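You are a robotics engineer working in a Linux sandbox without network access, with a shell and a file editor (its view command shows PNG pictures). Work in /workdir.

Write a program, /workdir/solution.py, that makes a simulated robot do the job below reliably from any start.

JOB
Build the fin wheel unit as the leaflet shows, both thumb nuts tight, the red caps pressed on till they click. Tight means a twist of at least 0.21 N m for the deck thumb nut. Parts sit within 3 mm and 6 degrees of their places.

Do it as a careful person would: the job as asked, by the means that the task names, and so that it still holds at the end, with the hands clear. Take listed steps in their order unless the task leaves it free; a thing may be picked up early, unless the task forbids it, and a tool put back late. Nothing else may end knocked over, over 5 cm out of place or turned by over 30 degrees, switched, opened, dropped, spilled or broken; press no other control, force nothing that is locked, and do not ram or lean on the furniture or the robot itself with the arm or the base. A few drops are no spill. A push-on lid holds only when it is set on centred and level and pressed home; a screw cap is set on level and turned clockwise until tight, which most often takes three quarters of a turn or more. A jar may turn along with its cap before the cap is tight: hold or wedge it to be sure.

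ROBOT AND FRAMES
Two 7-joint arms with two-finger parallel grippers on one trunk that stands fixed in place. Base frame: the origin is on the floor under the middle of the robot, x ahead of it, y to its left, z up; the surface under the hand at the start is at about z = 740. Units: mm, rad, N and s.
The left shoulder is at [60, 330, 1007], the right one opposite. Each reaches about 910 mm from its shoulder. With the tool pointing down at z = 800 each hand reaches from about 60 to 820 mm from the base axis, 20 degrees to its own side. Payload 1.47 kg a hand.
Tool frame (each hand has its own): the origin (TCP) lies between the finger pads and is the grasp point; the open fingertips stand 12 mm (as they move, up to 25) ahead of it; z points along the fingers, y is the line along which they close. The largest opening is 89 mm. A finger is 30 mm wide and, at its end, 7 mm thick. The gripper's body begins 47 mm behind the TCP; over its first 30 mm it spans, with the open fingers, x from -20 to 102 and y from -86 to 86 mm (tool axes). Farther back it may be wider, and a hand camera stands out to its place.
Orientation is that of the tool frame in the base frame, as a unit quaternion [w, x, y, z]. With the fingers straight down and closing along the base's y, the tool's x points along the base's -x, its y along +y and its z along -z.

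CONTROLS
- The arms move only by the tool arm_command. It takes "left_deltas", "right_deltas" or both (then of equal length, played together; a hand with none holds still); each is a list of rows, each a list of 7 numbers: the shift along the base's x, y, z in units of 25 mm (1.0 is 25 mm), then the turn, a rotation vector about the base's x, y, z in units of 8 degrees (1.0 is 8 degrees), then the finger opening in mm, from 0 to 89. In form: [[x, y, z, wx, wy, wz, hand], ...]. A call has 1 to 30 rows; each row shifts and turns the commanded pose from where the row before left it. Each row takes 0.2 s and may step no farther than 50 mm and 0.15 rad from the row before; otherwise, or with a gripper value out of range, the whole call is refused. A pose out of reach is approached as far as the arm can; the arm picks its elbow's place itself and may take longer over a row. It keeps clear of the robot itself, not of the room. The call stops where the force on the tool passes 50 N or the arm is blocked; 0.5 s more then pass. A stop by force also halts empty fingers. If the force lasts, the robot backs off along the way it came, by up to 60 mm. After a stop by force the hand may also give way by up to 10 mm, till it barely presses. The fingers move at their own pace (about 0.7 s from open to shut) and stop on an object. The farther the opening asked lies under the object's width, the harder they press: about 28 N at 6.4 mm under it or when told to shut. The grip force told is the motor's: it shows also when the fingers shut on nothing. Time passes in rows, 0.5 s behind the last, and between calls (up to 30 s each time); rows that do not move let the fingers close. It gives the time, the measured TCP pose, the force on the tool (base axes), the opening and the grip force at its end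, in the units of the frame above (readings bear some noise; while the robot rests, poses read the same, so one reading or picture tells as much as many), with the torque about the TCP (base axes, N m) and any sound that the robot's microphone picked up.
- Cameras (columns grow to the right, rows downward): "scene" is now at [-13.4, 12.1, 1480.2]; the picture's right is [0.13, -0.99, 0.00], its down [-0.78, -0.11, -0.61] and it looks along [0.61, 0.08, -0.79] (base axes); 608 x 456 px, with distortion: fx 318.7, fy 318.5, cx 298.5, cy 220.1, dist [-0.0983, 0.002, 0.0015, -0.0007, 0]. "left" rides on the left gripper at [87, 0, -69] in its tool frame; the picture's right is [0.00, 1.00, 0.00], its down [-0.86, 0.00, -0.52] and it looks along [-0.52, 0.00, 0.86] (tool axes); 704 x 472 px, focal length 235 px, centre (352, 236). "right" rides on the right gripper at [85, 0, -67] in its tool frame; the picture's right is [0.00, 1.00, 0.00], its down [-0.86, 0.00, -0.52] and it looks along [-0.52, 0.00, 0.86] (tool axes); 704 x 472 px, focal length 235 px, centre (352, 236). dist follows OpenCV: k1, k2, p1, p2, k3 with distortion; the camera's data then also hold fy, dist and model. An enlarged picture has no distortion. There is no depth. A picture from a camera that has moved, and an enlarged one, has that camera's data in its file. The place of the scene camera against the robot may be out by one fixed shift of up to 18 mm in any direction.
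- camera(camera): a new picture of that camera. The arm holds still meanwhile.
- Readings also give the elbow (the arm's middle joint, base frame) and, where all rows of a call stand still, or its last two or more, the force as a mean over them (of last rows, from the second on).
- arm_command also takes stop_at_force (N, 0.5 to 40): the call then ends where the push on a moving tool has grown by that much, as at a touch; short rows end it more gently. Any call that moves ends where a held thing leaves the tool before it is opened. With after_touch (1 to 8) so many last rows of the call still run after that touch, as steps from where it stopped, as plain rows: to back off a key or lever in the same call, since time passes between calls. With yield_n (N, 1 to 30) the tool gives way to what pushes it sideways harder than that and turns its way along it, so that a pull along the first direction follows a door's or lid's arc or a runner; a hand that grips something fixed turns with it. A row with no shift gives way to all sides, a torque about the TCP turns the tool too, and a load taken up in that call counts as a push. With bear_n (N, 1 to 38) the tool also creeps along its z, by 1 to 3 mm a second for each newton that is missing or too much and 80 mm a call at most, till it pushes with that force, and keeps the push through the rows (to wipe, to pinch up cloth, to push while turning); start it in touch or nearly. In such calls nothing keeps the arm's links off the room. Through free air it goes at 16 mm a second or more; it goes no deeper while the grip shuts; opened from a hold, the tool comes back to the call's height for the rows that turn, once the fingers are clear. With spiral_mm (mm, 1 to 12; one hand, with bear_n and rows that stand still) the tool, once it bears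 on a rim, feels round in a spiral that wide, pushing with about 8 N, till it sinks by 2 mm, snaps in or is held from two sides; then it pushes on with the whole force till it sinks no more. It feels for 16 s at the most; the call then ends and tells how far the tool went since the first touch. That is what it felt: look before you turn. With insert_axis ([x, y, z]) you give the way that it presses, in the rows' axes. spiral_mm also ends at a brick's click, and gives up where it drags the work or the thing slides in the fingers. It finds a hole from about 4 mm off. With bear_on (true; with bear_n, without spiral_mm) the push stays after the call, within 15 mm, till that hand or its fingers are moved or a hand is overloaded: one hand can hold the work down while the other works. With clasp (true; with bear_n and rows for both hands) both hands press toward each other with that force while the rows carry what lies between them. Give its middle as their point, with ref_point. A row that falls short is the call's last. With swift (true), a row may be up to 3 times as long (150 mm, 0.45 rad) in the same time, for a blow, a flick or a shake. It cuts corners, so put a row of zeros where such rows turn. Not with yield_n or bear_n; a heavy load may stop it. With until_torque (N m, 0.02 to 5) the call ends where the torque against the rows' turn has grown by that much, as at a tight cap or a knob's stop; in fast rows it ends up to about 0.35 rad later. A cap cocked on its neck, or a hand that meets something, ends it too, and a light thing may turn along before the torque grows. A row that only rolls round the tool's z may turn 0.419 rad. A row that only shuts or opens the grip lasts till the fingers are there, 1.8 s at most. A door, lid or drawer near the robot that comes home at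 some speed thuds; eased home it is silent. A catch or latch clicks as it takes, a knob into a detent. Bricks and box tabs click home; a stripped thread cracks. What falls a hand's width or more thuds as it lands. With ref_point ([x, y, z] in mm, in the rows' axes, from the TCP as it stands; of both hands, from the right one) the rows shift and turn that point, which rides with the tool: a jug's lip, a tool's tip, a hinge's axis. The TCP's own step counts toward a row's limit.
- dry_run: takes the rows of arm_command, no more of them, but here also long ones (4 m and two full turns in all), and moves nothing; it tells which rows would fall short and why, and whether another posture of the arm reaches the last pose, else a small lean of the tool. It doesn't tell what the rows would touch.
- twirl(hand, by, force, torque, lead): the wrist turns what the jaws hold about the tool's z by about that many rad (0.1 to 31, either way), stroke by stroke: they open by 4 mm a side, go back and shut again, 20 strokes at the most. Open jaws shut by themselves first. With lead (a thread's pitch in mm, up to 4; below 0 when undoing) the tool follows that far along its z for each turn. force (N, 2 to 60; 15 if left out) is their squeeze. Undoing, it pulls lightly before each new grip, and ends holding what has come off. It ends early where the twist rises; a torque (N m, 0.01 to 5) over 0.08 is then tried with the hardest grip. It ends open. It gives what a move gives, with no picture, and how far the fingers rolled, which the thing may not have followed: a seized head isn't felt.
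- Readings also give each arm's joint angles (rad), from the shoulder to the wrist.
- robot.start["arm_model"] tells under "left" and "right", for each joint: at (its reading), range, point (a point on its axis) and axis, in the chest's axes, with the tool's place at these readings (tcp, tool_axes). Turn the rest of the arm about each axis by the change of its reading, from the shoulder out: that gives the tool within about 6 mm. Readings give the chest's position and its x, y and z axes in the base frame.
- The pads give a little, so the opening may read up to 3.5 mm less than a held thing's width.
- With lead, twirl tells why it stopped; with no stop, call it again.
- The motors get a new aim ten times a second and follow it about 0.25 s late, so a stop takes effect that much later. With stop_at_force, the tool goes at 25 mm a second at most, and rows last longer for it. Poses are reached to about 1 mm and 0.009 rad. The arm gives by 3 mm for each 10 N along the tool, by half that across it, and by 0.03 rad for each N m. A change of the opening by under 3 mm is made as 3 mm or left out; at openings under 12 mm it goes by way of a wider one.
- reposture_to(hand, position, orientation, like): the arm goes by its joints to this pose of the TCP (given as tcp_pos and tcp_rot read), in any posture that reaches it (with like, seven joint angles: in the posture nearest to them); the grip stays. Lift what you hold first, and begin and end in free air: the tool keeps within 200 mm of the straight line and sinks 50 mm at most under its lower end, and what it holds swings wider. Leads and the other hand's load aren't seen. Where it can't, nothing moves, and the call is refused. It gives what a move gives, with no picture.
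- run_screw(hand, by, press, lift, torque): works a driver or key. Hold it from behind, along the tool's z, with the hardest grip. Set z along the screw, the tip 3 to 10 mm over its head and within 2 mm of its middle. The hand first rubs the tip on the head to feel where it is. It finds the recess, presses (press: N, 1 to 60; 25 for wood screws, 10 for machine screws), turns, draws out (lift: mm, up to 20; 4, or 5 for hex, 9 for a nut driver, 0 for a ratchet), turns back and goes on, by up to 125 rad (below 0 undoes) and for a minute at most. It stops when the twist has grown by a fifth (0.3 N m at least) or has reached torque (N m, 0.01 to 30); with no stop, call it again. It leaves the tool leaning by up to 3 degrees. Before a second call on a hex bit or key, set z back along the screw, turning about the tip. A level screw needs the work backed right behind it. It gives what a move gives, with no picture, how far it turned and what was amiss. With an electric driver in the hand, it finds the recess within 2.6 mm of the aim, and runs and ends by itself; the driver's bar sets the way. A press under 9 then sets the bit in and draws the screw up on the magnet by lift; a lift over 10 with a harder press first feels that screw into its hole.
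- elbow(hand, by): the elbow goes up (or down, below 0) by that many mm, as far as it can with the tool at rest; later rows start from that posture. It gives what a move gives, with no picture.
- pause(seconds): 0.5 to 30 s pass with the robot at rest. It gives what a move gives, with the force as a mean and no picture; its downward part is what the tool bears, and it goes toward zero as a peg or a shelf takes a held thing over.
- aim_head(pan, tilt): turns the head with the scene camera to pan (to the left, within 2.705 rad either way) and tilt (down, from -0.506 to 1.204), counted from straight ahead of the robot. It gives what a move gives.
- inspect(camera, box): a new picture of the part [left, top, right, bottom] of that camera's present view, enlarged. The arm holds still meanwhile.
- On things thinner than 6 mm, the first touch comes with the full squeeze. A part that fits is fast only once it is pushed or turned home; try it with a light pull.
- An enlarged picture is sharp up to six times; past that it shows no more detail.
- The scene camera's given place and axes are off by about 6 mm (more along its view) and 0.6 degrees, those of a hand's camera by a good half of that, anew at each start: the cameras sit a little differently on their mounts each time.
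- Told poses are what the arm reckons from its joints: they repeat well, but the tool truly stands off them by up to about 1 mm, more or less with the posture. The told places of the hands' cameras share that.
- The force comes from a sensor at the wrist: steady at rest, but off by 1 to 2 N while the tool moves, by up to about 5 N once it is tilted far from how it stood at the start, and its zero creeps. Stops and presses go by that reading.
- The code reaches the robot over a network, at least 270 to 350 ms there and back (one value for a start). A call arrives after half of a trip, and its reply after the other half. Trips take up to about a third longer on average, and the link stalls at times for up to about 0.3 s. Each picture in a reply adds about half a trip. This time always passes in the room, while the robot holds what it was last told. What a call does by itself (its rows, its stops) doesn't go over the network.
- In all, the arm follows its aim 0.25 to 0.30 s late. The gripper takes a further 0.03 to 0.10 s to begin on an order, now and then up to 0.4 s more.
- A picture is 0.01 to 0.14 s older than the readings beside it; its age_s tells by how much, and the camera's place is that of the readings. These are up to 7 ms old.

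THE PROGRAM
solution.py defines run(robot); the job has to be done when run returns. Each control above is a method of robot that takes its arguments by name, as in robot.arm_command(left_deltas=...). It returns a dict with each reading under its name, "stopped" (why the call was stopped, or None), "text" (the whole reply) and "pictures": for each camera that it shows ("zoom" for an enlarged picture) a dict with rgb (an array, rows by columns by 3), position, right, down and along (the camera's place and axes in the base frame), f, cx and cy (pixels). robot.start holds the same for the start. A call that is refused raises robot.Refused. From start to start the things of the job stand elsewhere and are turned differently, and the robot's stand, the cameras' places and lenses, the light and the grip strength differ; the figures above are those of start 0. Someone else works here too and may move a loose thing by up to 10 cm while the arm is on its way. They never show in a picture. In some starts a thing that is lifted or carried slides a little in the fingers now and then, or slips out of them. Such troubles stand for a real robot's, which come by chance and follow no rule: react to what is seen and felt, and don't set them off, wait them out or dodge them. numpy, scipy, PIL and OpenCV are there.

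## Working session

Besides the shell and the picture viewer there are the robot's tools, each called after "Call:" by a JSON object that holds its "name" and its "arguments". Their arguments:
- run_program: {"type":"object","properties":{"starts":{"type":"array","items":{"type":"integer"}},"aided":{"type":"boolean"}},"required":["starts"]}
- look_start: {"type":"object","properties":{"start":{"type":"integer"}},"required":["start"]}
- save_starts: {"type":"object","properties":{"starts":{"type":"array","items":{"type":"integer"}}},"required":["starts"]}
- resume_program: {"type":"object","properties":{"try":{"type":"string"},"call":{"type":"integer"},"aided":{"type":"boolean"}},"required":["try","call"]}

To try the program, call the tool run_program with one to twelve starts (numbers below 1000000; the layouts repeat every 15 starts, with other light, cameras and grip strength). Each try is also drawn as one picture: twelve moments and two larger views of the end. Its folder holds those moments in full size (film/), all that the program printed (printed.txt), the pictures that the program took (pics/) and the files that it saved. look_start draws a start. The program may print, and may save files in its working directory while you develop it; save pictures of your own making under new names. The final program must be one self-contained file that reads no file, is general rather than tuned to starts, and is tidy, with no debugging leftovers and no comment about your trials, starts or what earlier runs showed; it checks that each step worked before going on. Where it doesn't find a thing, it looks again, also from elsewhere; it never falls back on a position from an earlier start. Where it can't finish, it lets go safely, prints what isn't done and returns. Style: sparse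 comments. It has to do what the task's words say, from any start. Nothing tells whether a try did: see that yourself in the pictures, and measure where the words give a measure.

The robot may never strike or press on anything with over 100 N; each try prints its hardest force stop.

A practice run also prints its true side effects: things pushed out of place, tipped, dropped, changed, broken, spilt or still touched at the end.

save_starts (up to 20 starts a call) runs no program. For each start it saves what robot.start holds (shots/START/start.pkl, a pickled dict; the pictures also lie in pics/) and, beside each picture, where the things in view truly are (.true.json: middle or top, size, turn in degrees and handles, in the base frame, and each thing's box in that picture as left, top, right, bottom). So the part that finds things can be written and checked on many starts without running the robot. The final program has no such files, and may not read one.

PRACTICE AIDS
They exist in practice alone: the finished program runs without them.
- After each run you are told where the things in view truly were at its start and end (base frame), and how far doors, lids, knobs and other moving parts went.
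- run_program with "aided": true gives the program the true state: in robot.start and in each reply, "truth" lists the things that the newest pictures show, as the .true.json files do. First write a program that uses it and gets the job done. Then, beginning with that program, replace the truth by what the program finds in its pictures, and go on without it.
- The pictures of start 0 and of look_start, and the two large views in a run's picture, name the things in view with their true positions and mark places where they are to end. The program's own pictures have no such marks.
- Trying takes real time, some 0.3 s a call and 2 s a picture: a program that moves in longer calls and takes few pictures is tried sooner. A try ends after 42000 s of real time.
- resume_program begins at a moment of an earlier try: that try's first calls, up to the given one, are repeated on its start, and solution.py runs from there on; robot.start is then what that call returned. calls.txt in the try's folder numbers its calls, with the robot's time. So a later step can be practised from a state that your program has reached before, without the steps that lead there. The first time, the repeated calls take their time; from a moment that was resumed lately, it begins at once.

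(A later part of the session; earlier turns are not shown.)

```bash
cd /workdir && cat src/b_vision.py
```

```text
# ---------------------------------------------------------------- seeing

def sample(image, uv, outside=cv2.BORDER_CONSTANT):
    uv = np.clip(uv, -9, 9999).astype(np.float32)
    return cv2.remap(image, uv[..., 0], uv[..., 1], cv2.INTER_LINEAR, borderMode=outside)


class View:
    """A picture without distortion, its camera corrected by mount, and the hand that may stand in it."""

    def __init__(self, picture, mount, hand=None):
        self.told = picture["position"], np.column_stack([picture[k] for k in ("right", "down", "along")])
        self.f, self.centre = picture["f"], np.array([picture["cx"], picture["cy"]])
        self.image = cv2.GaussianBlur(picture["rgb"].astype(np.float32), (0, 0), 0.8)
        self.size = np.array(self.image.shape[1::-1])
        self.hand = hand
        self.correct(mount)

    def correct(self, mount):
        pos, axes = self.told
        self.pos, self.axes = pos + axes @ mount[:3], axes @ turn(mount[3:])

    def project(self, points):
        local = (points - self.pos) @ self.axes
        return self.f * local[..., :2] / np.maximum(local[..., 2:], 1.0) + self.centre

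    def scale(self, point):
        """Pixels per mm at a point."""
        return self.f / max((point - self.pos) @ self.axes[:, 2], 1.0)

    def shows(self, points):
        uv = self.project(points)
        seen = np.all((uv > 2) & (uv < self.size - 3), axis=-1)
        if self.hand:
            pos, axes, opening = self.hand
            start, eye = (points - pos) @ axes, (self.pos - pos) @ axes
            way = eye - start + 1e-9
            for low, high in finger_boxes(opening):
                a, b = (low - 0.8 - start) / way, (high + 0.8 - start) / way
                enter, leave = np.minimum(a, b).max(-1), np.maximum(a, b).min(-1)
                seen &= (enter > leave) | (leave < 0) | (enter > 1)
        return seen

    def grain(self, sigma):
        """The direction of the edges, as a doubled angle weighted by their clearness."""
        tone = cv2.GaussianBlur(np.sqrt(self.image + 8), (0, 0), sigma)
        gy, gx = np.gradient(tone, axis=(0, 1))
        power = (gx * gx + gy * gy).sum(2)
        doubled = np.dstack([(gx * gx - gy * gy).sum(2), (2 * gx * gy).sum(2)])
        floor = max(12 * np.median(power), (0.12 / sigma) ** 2)
        return cv2.GaussianBlur(doubled / (power + floor)[..., None], (0, 0), sigma).astype(np.float32)

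    def colours(self):
        """Masks of the kit's colours, told from the mat's green in the same picture."""
        r, g, b = cv2.split(self.image + 3)
        warm, cool = np.log(r / g), np.log(b / g)
        greenish = (warm < -0.15) & (cool < 0.15) & (warm + cool < -0.55) & (g > 20)
        if greenish.mean() < 0.02:
            mat_warm, mat_cool, mat_light = -0.8, -0.2, np.median(g)
        else:
            mat_warm, mat_cool, mat_light = (np.median(c[greenish]) for c in (warm, cool, g))
        warm, cool, light = warm - mat_warm, cool - mat_cool, g / mat_light
        cold = warm < max(-0.55 * mat_warm, 0.42)
        red = (warm > 0.9 - 0.9 * mat_warm) & (r > 0.45 * mat_light) & (cool > -0.7)
        gold = (warm > 0.7) & (cool < -0.55) & (r > 0.45 * mat_light)
        blue = cold & (cool > 0.38) & (b > 0.45 * mat_light)
        green = cold & ~blue & (light > 0.4)
        rest = ~(red | gold | blue | green)
        masks = dict(red=red, gold=gold, blue=blue, green=green, light=rest & (light > 0.95), dark=rest & (light <= 0.95))
        masks.update(clear=green | blue, unlit=~masks["light"])
        return masks


def unhidden(view, part, others=()):
    """Which of the part's edge samples the camera can see."""
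    points = part.point(part.shape.edges[:, :3])
    seen = view.shows(points)
    for body in (part, *others):
        start = (points - body.pos) @ body.axes
        way = (view.pos - points) @ body.axes + 1e-9
        for x, y, radius, bottom, top in body.shape.solids:
            a, b = (bottom + 0.2 - start[:, 2]) / way[:, 2], (top - 0.2 - start[:, 2]) / way[:, 2]
            enter, leave = np.maximum(np.minimum(a, b), 0), np.maximum(a, b)
            off = start[:, :2] - (x, y)
            nearest = np.clip(-(off * way[:, :2]).sum(1) / (way[:, :2] ** 2).sum(1), enter, leave)
            miss = np.linalg.norm(off + nearest[:, None] * way[:, :2], axis=1)
            seen &= (leave < enter) | (miss > radius - 0.15)
    return seen


def projected(view, edges, pos, axes):
    """Where edge samples lie in the picture and their inward normals there, for one pose or many."""
    points = pos[..., None, :] + edges[:, :3] @ np.swapaxes(axes, -1, -2)
    uv = view.project(points)
    along = unit(view.project(points + 0.2 * edges[:, 3:6] @ np.swapaxes(axes, -1, -2)) - uv)
    return uv, np.stack([along[..., 1], -along[..., 0]], -1)


def best_pose(view, grain, edges, positions, axes):
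    """Of many poses, the one whose edges agree best with the picture."""
    positions, axes = np.broadcast_arrays(np.asarray(positions)[..., None], np.asarray(axes))
    positions, axes = positions[..., 0].reshape(-1, 3), axes.reshape(-1, 3, 3)
    scores = []
    for k in range(0, len(axes), 2000):
        uv, n = projected(view, edges, positions[k:k + 2000], axes[k:k + 2000])
        g = sample(grain, uv)
        scores.append((g[..., 0] * (n[..., 0] ** 2 - n[..., 1] ** 2) + g[..., 1] * 2 * n[..., 0] * n[..., 1]).mean(1))
    best = np.argmax(np.concatenate(scores))
    return positions[best], axes[best]


def match_edges(view, part, reach, others=()):
    """For the visible edge samples: the picture's edge within reach mm across them, and how clear it is."""
    edges = part.shape.edges[unhidden(view, part, others)]
    if len(edges) < 12:
        return edges[:0, :3], np.zeros((0, 2)), np.zeros((0, 2)), np.zeros(0)
    uv, normal = projected(view, edges, part.pos, part.axes)
    pixels = max(reach * view.scale(part.pos), 2.0)
    offsets = np.arange(-np.ceil(pixels) - 1, np.ceil(pixels) + 1.1, 0.5)
    line = uv[:, None] + offsets[:, None] * normal[:, None]
    side = normal[:, None, ::-1] * (1, -1)
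    profile = sum(sample(view.image, line + k * side, cv2.BORDER_REPLICATE) for k in (-1, 0, 1)) / 3
    slope = (profile[:, 2:] - profile[:, :-2]) / np.sqrt(profile.mean((1, 2), keepdims=True) + 8)
    offsets, inside = offsets[1:-1], edges[:, None, 6:9]
    strength = np.where(inside.any(2), (slope * inside).sum(2), np.linalg.norm(slope, axis=2))
    k = 1 + np.argmax((strength * np.exp(-(offsets / pixels) ** 2))[:, 1:-1], axis=1)
    rows = np.arange(len(k))
    for _ in range(2):
        k = np.clip(k + np.argmax([strength[rows, k + d] for d in (-1, 0, 1)], axis=0) - 1, 1, len(offsets) - 2)
    before, peak, after = (strength[rows, k + d] for d in (-1, 0, 1))
    fine = np.clip(0.25 * (after - before) / np.maximum(2 * peak - before - after, 1e-6), -0.5, 0.5)
    weight = np.clip(peak / 0.6 - 0.3, 0, 1) * (peak >= np.maximum(before, after))
    return edges[:, :3], uv + (offsets[k] + fine)[:, None] * normal, normal, weight


def misfit(view, part, matches):
    """The matched edges' distances from the part's, in mm."""
    points, targets, normal, _ = matches
    return ((view.project(part.point(points)) - targets) * normal).sum(1) / view.scale(part.pos)


def settle(errors, weights, x, slacks):
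    """Robust least squares. x is in units of its prior spread; slacks are the errors expected, round by round."""
    for slack in slacks:
        e = errors(x)
        slopes = np.column_stack([(errors(x + 1e-3 * d) - e) / 1e-3 for d in np.eye(len(x))])
        w = weights / (slack ** 2 + e ** 2)
        x = x - np.linalg.solve(slopes.T * w @ slopes + np.eye(len(x)), slopes.T * w @ e + x)
    return x


def refine(view, part, freedom, frame=np.eye(3), others=(), reaches=(1.5, 0.8, 0.5)):
    """Fits the part's pose to the picture's edges.

    freedom: how far it may shift along (mm) and turn about (degrees) the frame's axes. Sets fit, the share
    of its visible edges that were found.
    """
    freedom = np.asarray(freedom, float)
    free = freedom > 0
    pivot = UP * part.shape.height / 2

    def moved(x):
        change = np.zeros(6)
        change[free] = x * freedom[free]
        axes = turn(frame @ np.radians(change[3:])) @ part.axes
        return Part(part.shape, part.point(pivot) + frame @ change[:3] - axes @ pivot, axes)

    x = np.zeros(free.sum())
    for reach in reaches:
        matches = match_edges(view, moved(x), reach, others)
        if not len(matches[0]):
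            return Part(part.shape, part.pos, part.axes)
        x = settle(lambda x: misfit(view, moved(x), matches), matches[3] / 3, x, np.array([0.6, 0.3, 0.25]) * reach)
    found = moved(x)
    close = abs(misfit(view, found, matches)) < max(part.shape.vague, 0.7 / view.scale(found.pos))
    found.fit = float((close * matches[3]).sum() / max(len(close), 40))
    return found


def spread(limit, step):
    n = int(round(limit / step))
    return np.arange(-n, n + 1) * step


def locate(view, guess, within, others=(), freedom=(3, 3, 0, 0, 0, 5)):
    """The exact place and spin of an upright part that stands within so many mm of the guess."""
    shape, pos, axes = guess.shape, guess.pos, guess.axes
    edges = shape.edges[unhidden(view, guess, others)]
    if len(edges) < 30:
        return Part(shape, pos, axes)
    grain = view.grain(max(1.0, 0.45 * view.scale(pos)))
    places = pos + np.array(list(product(spread(within, 0.7), spread(within, 0.7), [0])))
    if shape is PLATE:
        pos, axes = best_pose(view, grain, edges[::4], places, np.array([spin(a) @ axes for a in spread(3, 0.75)])[:, None])
    else:
        plain = edges[edges[:, 9] == 0]
        pos, axes = best_pose(view, grain, plain if len(plain) else edges, places, axes)
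        if shape.period:
            spins = np.array([spin(a) @ axes for a in spread(shape.period / 2, 1.5)])
            pos, axes = best_pose(view, grain, shape.edges[shape.edges[:, 9] == 1], pos, spins)
    return refine(view, Part(shape, pos, axes), np.multiply(freedom, [1] * 5 + [shape.period > 0]), others=others)


def locate_held(view, guess, frame):
    """The pose of a held part, which may have slid between the pads. They close along the frame's y."""
    shape, places = guess.shape, [guess.pos]
    edges = shape.edges[unhidden(view, guess)]
    if len(edges) > 20:
        across = np.cross(frame[:, 1], unit(guess.pos - view.pos))
        shifts = spread(6, 0.5)[:, None, None] * across + spread(2, 0.5)[:, None] * frame[:, 1]
        grain = view.grain(max(1.0, 0.45 * view.scale(guess.pos)))
        places.append(best_pose(view, grain, edges, guess.pos + shifts, guess.axes)[0])
    fits = [refine(view, Part(shape, pos, guess.axes), (1 + k, 1, 0.8 + k, 0, 0.3, 3 * (shape.period > 0)), frame,
                   reaches=(2, 1, 0.5)) for k, pos in enumerate(places)]
    return fits[-1] if fits[-1].fit > fits[0].fit + 0.12 else fits[0]


def locate_on_pin(view, seat, others, highest):
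    """The pose of a part that may sit on its pin, up to so many mm above its seat."""
    shape = seat.shape
    edges = shape.edges[unhidden(view, seat, others)]
    if len(edges) < 20:
        return Part(shape, seat.pos, seat.axes)
    grain = view.grain(max(1.0, 0.45 * view.scale(seat.pos)))
    plain = edges[edges[:, 9] == 0]
    pos, axes = best_pose(view, grain, plain, seat.pos + UP * np.arange(-2, highest, 0.7)[:, None], seat.axes)
    if shape.period == 60:
        spins = np.array([spin(a) @ axes for a in spread(30, 1.5)])
        pos, axes = best_pose(view, grain, shape.edges[shape.edges[:, 9] == 1], pos, spins)
    return refine(view, Part(shape, pos, axes), (0.3, 0.3, 5, 0, 0, 3 * (shape.period > 0)), others=others,
                  reaches=(2, 1, 0.5))


def disc(radius, inner=0.0):
    n = int(np.ceil(radius))
    r = np.hypot(*np.mgrid[-n:n + 1, -n:n + 1])
    return ((r <= radius) & (r >= inner)).astype(np.uint8)


class Map:
    """What some views show of a patch of the table, seen from above. The screens are known parts that hide some."""
    CELL = 2.0

    def __init__(self, views, low, high, screens=()):
        self.views, self.low = views, np.array(low, float)
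        self.screens = [body for part in screens for body in part.outlines()]
        xs, ys = (np.arange(a, b, self.CELL) for a, b in zip(low, high))
        self.xy = np.stack(np.meshgrid(xs, ys, indexing="ij"), -1)
        self.masks = [view.colours() for view in views]
        self.levels = {}

    def level(self, height):
        """For each view, the pixels of the cells at that height and which cells are taken from it."""
        if height not in self.levels:
            points = np.dstack([self.xy, np.full(self.xy.shape[:2], TABLE_Z + height)])
            taken, self.levels[height] = np.zeros(points.shape[:2], bool), []
            for view in self.views:
                seen = view.shows(points) & ~taken & ~self.shadow(view.pos, TABLE_Z + height)
                taken |= seen
                self.levels[height].append((view.project(points), seen))
        return self.levels[height]

    def shadow(self, eye, z):
        hidden = np.zeros(self.xy.shape[:2], np.uint8)
        for body in self.screens:
            if body[:, 2].max() > z:
                cast = eye + (body - eye) * ((z - eye[2]) / (np.maximum(body[:, 2:], z) - eye[2]))
                cv2.fillConvexPoly(hidden, cv2.convexHull(np.column_stack(self.cell(cast)[::-1]).astype(np.int32)), 1)
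        return self.grown(hidden, 2)

    def seen(self, height):
        return sum(seen.astype(np.float32) for _, seen in self.level(height))

    def colour(self, name, height):
        return sum(sample(masks[name].astype(np.float32), uv) * seen
                   for masks, (uv, seen) in zip(self.masks, self.level(height)))

    def cell(self, points):
        index = np.round((np.asarray(points)[..., :2] - self.low) / self.CELL).astype(int)
        return tuple(np.moveaxis(np.clip(index, 0, np.array(self.xy.shape[:2]) - 1), -1, 0))

    def regions(self, mask):
        count, labels = cv2.connectedComponents(mask.astype(np.uint8))
        return [labels == k for k in range(1, count)]

    def rectangle(self, region):
        """Middle, length, width and heading of the rectangle round a region."""
        corners = cv2.boxPoints(cv2.minAreaRect(self.xy[region].astype(np.float32)))
        short, long = sorted((corners[1] - corners[0], corners[2] - corners[1]), key=np.linalg.norm)
        return corners.mean(0), np.linalg.norm(long), np.linalg.norm(short), heading(long)

    def bulky(self, mask, size):
        return cv2.morphologyEx(mask.astype(np.uint8), cv2.MORPH_OPEN, disc(size / 2 / self.CELL)) > 0

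    def base(self):
        """The blue base, placed by its five orange collars."""
        blue = cv2.morphologyEx((self.colour("blue", 16) > 0.5).astype(np.uint8), cv2.MORPH_CLOSE, disc(8))
        regions = [r for r in self.regions(self.bulky(blue, 50)) if r.sum() * self.CELL ** 2 > 12000]
        if not regions:
            return None
        region = max(regions, key=np.sum)
        orange = self.colour("gold", COLLAR_Z) + self.colour("red", COLLAR_Z) + 0.4 * self.colour("dark", COLLAR_Z)
        near = cv2.filter2D(orange, -1, disc(5) / disc(5).sum())
        centres, best = self.xy[region], None
        for yaw in spread(30, 2):
            collars = np.array(SHAFTS + [IDLER_PIN]) @ spin(yaw)[:2, :2].T
            score = np.sqrt(np.maximum(near[self.cell(centres[:, None] + collars)], 0)).mean(1)
            if best is None or score.max() > best.fit:
                best = Part(BASE, at_height(centres[score.argmax()], TABLE_Z), spin(yaw), score.max())
        return best if best.fit > 0.3 else None

    def near(self, part, margin):
        """The cells within a margin of the part's footprint."""
        return part.gap(np.dstack([self.xy, np.full(self.xy.shape[:2], TABLE_Z)])) < margin

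    def grown(self, mask, margin):
        return cv2.dilate(mask.astype(np.uint8), disc(margin / self.CELL)) > 0

    def surroundings(self, base):
        """The cells beyond the free mat: floor, leaflet and bin."""
        other = (self.colour("green", 0) < 0.5) & ~self.near(base, 30) & ~self.shadow(self.views[0].pos, TABLE_Z)
        regions = self.regions(self.bulky(cv2.morphologyEx(other.astype(np.uint8), cv2.MORPH_CLOSE, disc(1)), 80))
        outer = [r for r in regions if r[0].any() or r[-1].any() or r[:, 0].any() or r[:, -1].any()]
        outer = np.any(outer + [other & False], axis=0)
        return outer | (self.grown(outer, 12) & other)

    def plate(self, allowed):
        light = cv2.morphologyEx(((self.colour("light", 4) > 0.5) & allowed).astype(np.uint8), cv2.MORPH_CLOSE, disc(2))
        for contour in cv2.findContours(light, cv2.RETR_EXTERNAL, cv2.CHAIN_APPROX_SIMPLE)[0]:
            cv2.drawContours(light, [contour], -1, 1, -1)
        for region in self.regions(self.bulky(light, 60)):
            middle, length, width, yaw = self.rectangle(region)
            if abs(length - PLATE_SIZE[0]) < 30 and abs(width - PLATE_SIZE[1]) < 22:
                return Part(PLATE, at_height(middle, TABLE_Z), spin(yaw), 1.0)
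        return None

    def small_parts(self, allowed, shapes):
        """The upright parts of these shapes whose middles lie in the allowed cells."""
        found = []
        for shape in shapes:
            shares, evidence = [], 1
            for colour, height, inner, outer in shape.looks:
                ring = disc(outer / self.CELL, inner / self.CELL).astype(np.float32)
                hits, total = (cv2.filter2D(m, -1, ring / ring.sum())
                               for m in (self.colour(colour, height), self.seen(height)))
                shares.append((hits + 0.04) / (total + 0.06))
                evidence = np.minimum(evidence, hits + (colour == "clear"))
            body, around = np.array(shares[:-1]), shares[-1]
            score = 0.75 * body.mean(0) + 0.25 * around
            score *= allowed & (body.min(0) > 0.6) & (around > 0.4) & (evidence > 0.3)
            for _ in range(8):
                peak = np.unravel_index(score.argmax(), score.shape)
                if score[peak] < 0.78:
                    break
                off = np.linalg.norm(self.xy - self.xy[peak], axis=-1)
                weight = np.maximum(score - score[peak] + 0.03, 0) * (off < 9)
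                middle = (self.xy * weight[..., None]).sum((0, 1)) / weight.sum()
                found.append(Part(shape, at_height(middle, TABLE_Z), fit=float(score[peak])))
                score[off < 1.5 * shape.radius] = 0
        kept = []
        for part in sorted(found, key=lambda p: -p.fit - 0.1 * (p.shape is GEAR)):
            if all(apart(part.pos, k.pos) > 0.85 * (part.shape.radius + k.shape.radius) for k in kept):
                kept.append(part)
        return kept


def calibrate(views, base, mount, base_freedom):
    """The camera's mount and the base's pose that agree with all the views, and the share of edges that fit."""
    matched = []
    for view in views:
        view.correct(mount)
        guess = Map([view], base.pos[:2] - (140, 200), base.pos[:2] + (140, 200)).base()
        if guess:
            guess = refine(view, guess, (10, 10, 20, 0, 0, 5), reaches=(5, 4, 3))
            guess = refine(view, guess, (10, 10, 20, 1, 1, 5), reaches=(3, 2, 1, 0.6))
            if guess.fit > 0.45:
                matched.append((view, match_edges(view, guess, 0.6)))
    if not matched:
        return mount, base, 0
    freedom = np.array([8, 8, 12, 0.008, 0.008, 0.008, *base_freedom])

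    def moved(x):
        change = x * freedom
        for view, _ in matched:
            view.correct(change[:6])
        return change[:6], Part(BASE, base.pos + change[6:9], spin(change[9]) @ base.axes)

    def errors(x):
        part = moved(x)[1]
        return np.concatenate([misfit(view, part, m) for view, m in matched])

    weights = np.concatenate([m[3] for _, m in matched]) / 30
    x = settle(errors, weights, np.zeros(10), (20, 5, 2, 1, 0.6, 0.4, 0.4, 0.4))
    mount, base = moved(x)
    good = sum(np.median(abs(misfit(view, base, m))[m[3] > 0.5]) < max(0.4, 0.6 / view.scale(base.pos))
               for view, m in matched)
    return mount, base, good
```

```bash
cd /workdir && cat src/c_arm.py src/d_plan.py
```

```text
# ---------------------------------------------------------------- arms

OPEN = 89.0
ARM_LENGTH, WRIST_BACK, WRIST_SIDE = 648.0, 247.0, 76.0


def tip_ahead(opening):
    return float(np.interp(opening, [0, 10, 28, 40, 49, 55, 70, 89],
                           [24.5, 25.2, 25.2, 24.2, 23.0, 22.0, 18.8, 12.3]))


def finger_boxes(opening):
    """Boxes (low and high corner, tool frame) that hold the fingers and their links."""
    tip, half = tip_ahead(opening), opening / 2
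    boxes = []
    for inner, outer, front, back in ((0, 7.5, 0, 14), (0, 12, 14, 28), (0, 16, 28, 42), (2, 30, 42, 58), (0, 44, 58, 85)):
        for side in (1, -1):
            ys = sorted((side * (half + inner), side * (half + outer)))
            boxes.append((np.array([-15, ys[0], tip - back]), np.array([15, ys[1], tip - front])))
    return boxes


class Arm:
    def __init__(self, robot, side):
        self.robot, self.side = robot, side
        self.sign = 1 if side == "left" else -1
        start = robot.start
        self.shoulder = np.array(start["chest position"]) + start["arm_model"][side]["point"][0]
        self.opening = OPEN
        self.mount = np.zeros(6)
        self.base = None                 # as this arm reckons it
        self.held = self.source = None   # the held part in the tool frame, and as it stood on the table
        self.reach = ARM_LENGTH
        self.parked = self.clicked = False
        self.read(start)
        self.aim, self.aim_axes = self.pos, self.axes
        self.lens = (start["pictures"][side]["position"] - self.pos) @ self.axes
        self.lens_axes = self.axes.T @ np.column_stack([start["pictures"][side][k] for k in ("right", "down", "along")])

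    def read(self, reply):
        w, x, y, z = reply[self.side + "_tcp_rot"]
        self.axes = Rotation.from_quat([x, y, z, w]).as_matrix()
        self.pos = np.array(reply[self.side + "_tcp_pos"], float)
        self.force = np.array(reply[self.side + "_ft_force"], float)
        self.torque = np.array(reply[self.side + "_ft_torque"], float)
        self.width = reply[self.side + "_gripper_width"]
        self.joints = reply[self.side + "_joint angles"]
        self.clicked |= any(sound in reply["text"] for sound in ("snap", "click"))
        return reply

    def point(self, local):
        return self.pos + self.axes @ local

    def camera(self):
        return self.point(self.lens + self.lens_axes @ self.mount[:3]), self.axes @ self.lens_axes

    def viewpoint(self, target, roll=0.0, more_tilt=0.0):
        """A pose in reach and clear of the table from which the camera sees the target."""
        for tilt in range(5, 60, 3):
            axes = tool_axes(self.bearing(target), tilt + more_tilt) @ spin(roll)
            pos = target - axes @ (self.lens + 200 * turn([0, np.radians(-20), 0]) @ UP)
            pos[2] = max(pos[2], TABLE_Z + 130)
            if self.spare_reach(pos, axes) > 15:
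                break
        return pos, axes

    def bearing(self, pos):
        return heading(pos - self.shoulder)

    def spare_reach(self, pos, axes):
        """How far the arm could still stretch at this pose."""
        back = pos - WRIST_BACK * axes[:, 2] - self.shoulder
        along = back @ axes[:, 2]
        across = np.linalg.norm(back - along * axes[:, 2])
        return self.reach - np.hypot(along, across - WRIST_SIDE)

    def send(self, steps, **options):
        """Plays (shift, rotation vector) steps and keeps track of the commanded pose. Tells if a touch ended them."""
        for first in range(0, len(steps), 30):
            chunk = steps[first:first + 30]
            rows = [[*map(float, np.divide(shift, 25)), *map(float, np.degrees(rot) / 8), float(self.opening)]
                    for shift, rot in chunk]
            reply = self.read(self.robot.arm_command(**{self.side + "_deltas": rows}, **options))
            if 'heard' in reply['text'] and 'snap' not in reply['text']: dbg('  HEARD', dbg_text(reply), self.pos)  #dbg
            if 'out of reach' in reply['text']: dbg('  SHORT', dbg_text(reply), self.pos)  #dbg
            if reply['stopped'] and 'as much as was asked' not in reply['stopped']: dbg('  STOP', reply['stopped'], self.pos)  #dbg
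            stopped, way = reply["stopped"], np.sum([shift for shift, _ in chunk], axis=0)
            if self.held and ("left the tool" in str(stopped) or self.width < self.held.shape.grip - 8):
                name, self.held = self.held.shape.name, None
                self.trust_reading(1.0)
                raise Trouble(f"the {name} slipped out")
            if stopped and "stop_at_force" not in options:
                self.trust_reading(1.0)
                raise Trouble(f"the {self.side} arm was stopped: {stopped}")
            if stopped:
                self.aim = self.aim + unit(way) * (unit(way) @ (self.pos - self.aim))
                self.trust_reading(0.0)
                return True
            self.aim = self.aim + way
            for _, rot in chunk:
                self.aim_axes = turn(rot) @ self.aim_axes
            self.trust_reading(0.0 if options else 0.25)
        return False

    def trust_reading(self, share):
        """Draws the reckoned commanded pose toward the measured one; all the way where they disagree."""
        if np.linalg.norm(self.force) > 6 and share < 1:
            return
        if not self.is_at(self.aim, self.aim_axes, 5, 1.5):
            if share < 1: dbg('  OFF', self.pos - self.aim, np.degrees(turn_of(self.axes @ self.aim_axes.T)))  #dbg
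            share = 1.0
        self.aim = self.aim + share * (self.pos - self.aim)
        self.aim_axes = turn(share * turn_of(self.axes @ self.aim_axes.T)) @ self.aim_axes

    def fingers(self, opening):
        self.opening = min(max(opening, 0.0), OPEN)
        self.send([(np.zeros(3), np.zeros(3))])

    def shift(self, by, step=25.0, **options):
        n = max(1, int(np.ceil(np.linalg.norm(by) / step)))
        return self.send([(np.divide(by, n), np.zeros(3))] * n, **options)

    def path(self, pos, axes, step):
        """Steps to a pose. The wrist unwinds past the arm's bearing and the way bends in where reach is short."""
        yaw0, yaw1 = heading(self.aim_axes[:, 1]) + 90, heading(axes[:, 1]) + 90
        wound = self.bearing(self.aim) + self.sign * np.clip(np.degrees(self.joints[6]), -90, 90)
        yaw0 = wound + wrap(yaw0 - wound)
        yaw1 = self.bearing(pos) + wrap(yaw1 - self.bearing(pos))
        rest = spin(-yaw0) @ self.aim_axes
        swing = turn_of(spin(-yaw1) @ axes @ rest.T)
        angle = np.radians(abs(yaw1 - yaw0)) + np.linalg.norm(swing)
        n = max(1, int(np.ceil(max(np.linalg.norm(pos - self.aim) / step, angle / 0.14))))
        poses = [(self.aim, self.aim_axes)]
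        for k in np.arange(1, n + 1) / n:
            p = self.aim + k * (pos - self.aim)
            a = spin(yaw0 + k * (yaw1 - yaw0)) @ turn(k * swing) @ rest
            short = min(self.spare_reach(p, a), 0.0) if k < 1 else 0.0
            poses.append((p + 1.2 * short * unit(at_height(p - self.shoulder, 0)), a))
        steps = []
        for (p0, a0), (p1, a1) in zip(poses, poses[1:]):
            parts = int(np.linalg.norm(p1 - p0) // 48) + 1
            steps += [((p1 - p0) / parts, turn_of(a1 @ a0.T) / parts)] * parts
        return steps

    def move(self, pos, axes=None, step=35.0, **options):
        return self.send(self.path(np.asarray(pos, float), self.aim_axes if axes is None else axes, step), **options)

    def is_at(self, pos, axes, mm, degrees):
        off = np.degrees(np.linalg.norm(turn_of(axes @ self.axes.T)))
        return np.linalg.norm(pos - self.pos) < mm and off < degrees

    def twisted(self):
        """The shoulder is on its way round to the end of its first joint."""
        return abs(self.joints[0]) > (2.0 if self.joints[1] > 0 else 1.1)

    def untwist(self):
        x, y, z, w = Rotation.from_matrix(self.aim_axes).as_quat()
        like = [-self.sign * np.radians(self.bearing(self.aim)), 0, 0, 2.1, 0, 1.1, 0]
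        try:
            self.read(self.robot.reposture_to(hand=self.side, position=list(map(float, self.aim)),
                                              orientation=list(map(float, (w, x, y, z))), like=list(map(float, like))))
            self.trust_reading(1.0)
        except self.robot.Refused as refusal:
            print("The arm keeps its posture:", refusal)
        dbg('UNTWIST', self.side, self.joints)  #dbg
# ---------------------------------------------------------------- planning grips

PLAY = 5.0
TILTS = (0, 6, 12, 18, 24, 30, 36, 42, 48)
CARRY_Z = TABLE_Z + 92
LEAFLET_LEAN = 0.27
HAND_BODY = [((-22, -46, -80), (22, 46, -47)), ((22, -28, -110), (120, 28, -54)), ((-58, -50, -130), (58, 50, -77))]


def hand_points(opening):
    """Points on the hand's outside, in the tool frame."""
    points = []
    for k, (low, high) in enumerate(finger_boxes(opening) + HAND_BODY):
        step = 5 if k < 6 else 10
        grid = np.array(list(product(*(np.linspace(a, b, int((b - a) // step) + 2) for a, b in zip(low, high)))))
        points.append(grid[(np.isclose(grid, low) | np.isclose(grid, high)).sum(1) >= 1 + (k < 10)])
        points.append(grid[np.isclose(grid[:, 2], high[2])])
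    return np.unique(np.vstack(points), axis=0)


def grip_pose(part, yaw, tilt):
    """The tool's pose on an upright part. A tilted hand takes it with the lower corner of its pads."""
    axes, corner = tool_axes(yaw, tilt), 8 * min(1, tilt / 25)
    height = part.shape.tips + (15 - corner) * np.sin(np.radians(tilt))
    return part.pos + UP * height - axes @ (-corner, 0, tip_ahead(part.shape.grip)), axes


class Room:
    """What the hand has to keep clear of: things, and the walls that stand behind the free mat."""

    def __init__(self, things, table, outside, base):
        self.things, self.table, self.base = things, table, base
        walls = outside & (table.xy[..., 0] > base.pos[0] + 90)
        self.wall_gap = cv2.distanceTransform((~walls).astype(np.uint8), cv2.DIST_L2, 5) * table.CELL

    def clearance(self, points, without=None):
        """The least gap for each row of a batch of point sets that differ in x and y only."""
        at_leaflet = abs(points[..., 1] - self.base.pos[1]) < 280
        leaning = (at_leaflet * LEAFLET_LEAN * (points[..., 2] - TABLE_Z))[..., None] * (1, 0, 0)
        gaps = self.wall_gap[self.table.cell(points - leaning)].min(1) - 5
        for thing in self.things:
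            low = points[:, points[0, :, 2] < thing.pos[2] + thing.shape.height + 12]
            if thing is not without and low.size and thing.gap(low[:, ::7]).min() < 40:
                gaps = np.minimum(gaps, thing.gap(low).min(1))
        return gaps

    def ease(self, arm, part, yaws, tilt):
        """How good it is to hold the part where it stands, for each yaw; -inf where it can't be done."""
        poses = [grip_pose(part, yaw, tilt) for yaw in yaws]
        lift = UP * max(CARRY_Z - part.pos[2], 0)
        spare = np.array([min(arm.spare_reach(p, a), arm.spare_reach(p + lift, a)) for p, a in poses])
        roll = abs(wrap(np.asarray(yaws) - arm.bearing(part.pos)))
        fine = (spare > 6) & (roll < 130)
        scores = np.full(len(yaws), -np.inf)
        if fine.any():
            hand = hand_points(part.shape.grip + 2 * PLAY)
            gap = self.clearance(np.array([p + hand @ a.T for (p, a), ok in zip(poses, fine) if ok]), part)
            scores[fine] = np.where(gap > 1.0, -12 / (np.clip(gap, 0, 12) + 1), -np.inf)
        return scores - 0.008 * roll - 12 / np.clip(spare, 1, 40)


@dataclass
class Grip:
    arm: Arm
    part: Part
    tilt: float
    yaw: float
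    turned: float     # by how much the part is turned on its way
    score: float


def plan_grip(room, arms, part, seat, tilts, match_spin):
    """The best way to take the part and to set it on the seat, or None."""
    period = part.shape.period if match_spin else 0
    yaws = part.yaw + np.array([0, 180]) if part.shape is PLATE else np.arange(-180, 180, 4.0)
    turns = seat.yaw - part.yaw + np.arange(0, 360, period) if period else np.arange(0, 360, 4.0)
    best = None
    for arm, tilt in product(arms, tilts):
        if best and best.score > -2.5 - 0.07 * tilt:
            continue
        taking = room.ease(arm, part, yaws, tilt)
        if not np.isfinite(taking).any():
            continue
        ends, index = np.unique(np.round(wrap(yaws[:, None] + turns), 3), return_inverse=True)
        setting = room.ease(arm, seat, ends, tilt)[index.reshape(len(yaws), -1)]
        scores = taking[:, None] + setting - 0.07 * tilt - 0.6 * arm.parked
        i, j = np.unravel_index(scores.argmax(), scores.shape)
        if np.isfinite(scores[i, j]) and (best is None or scores[i, j] > best.score):
            best = Grip(arm, part, tilt, yaws[i], wrap(turns[j]), scores[i, j])
    return best
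```

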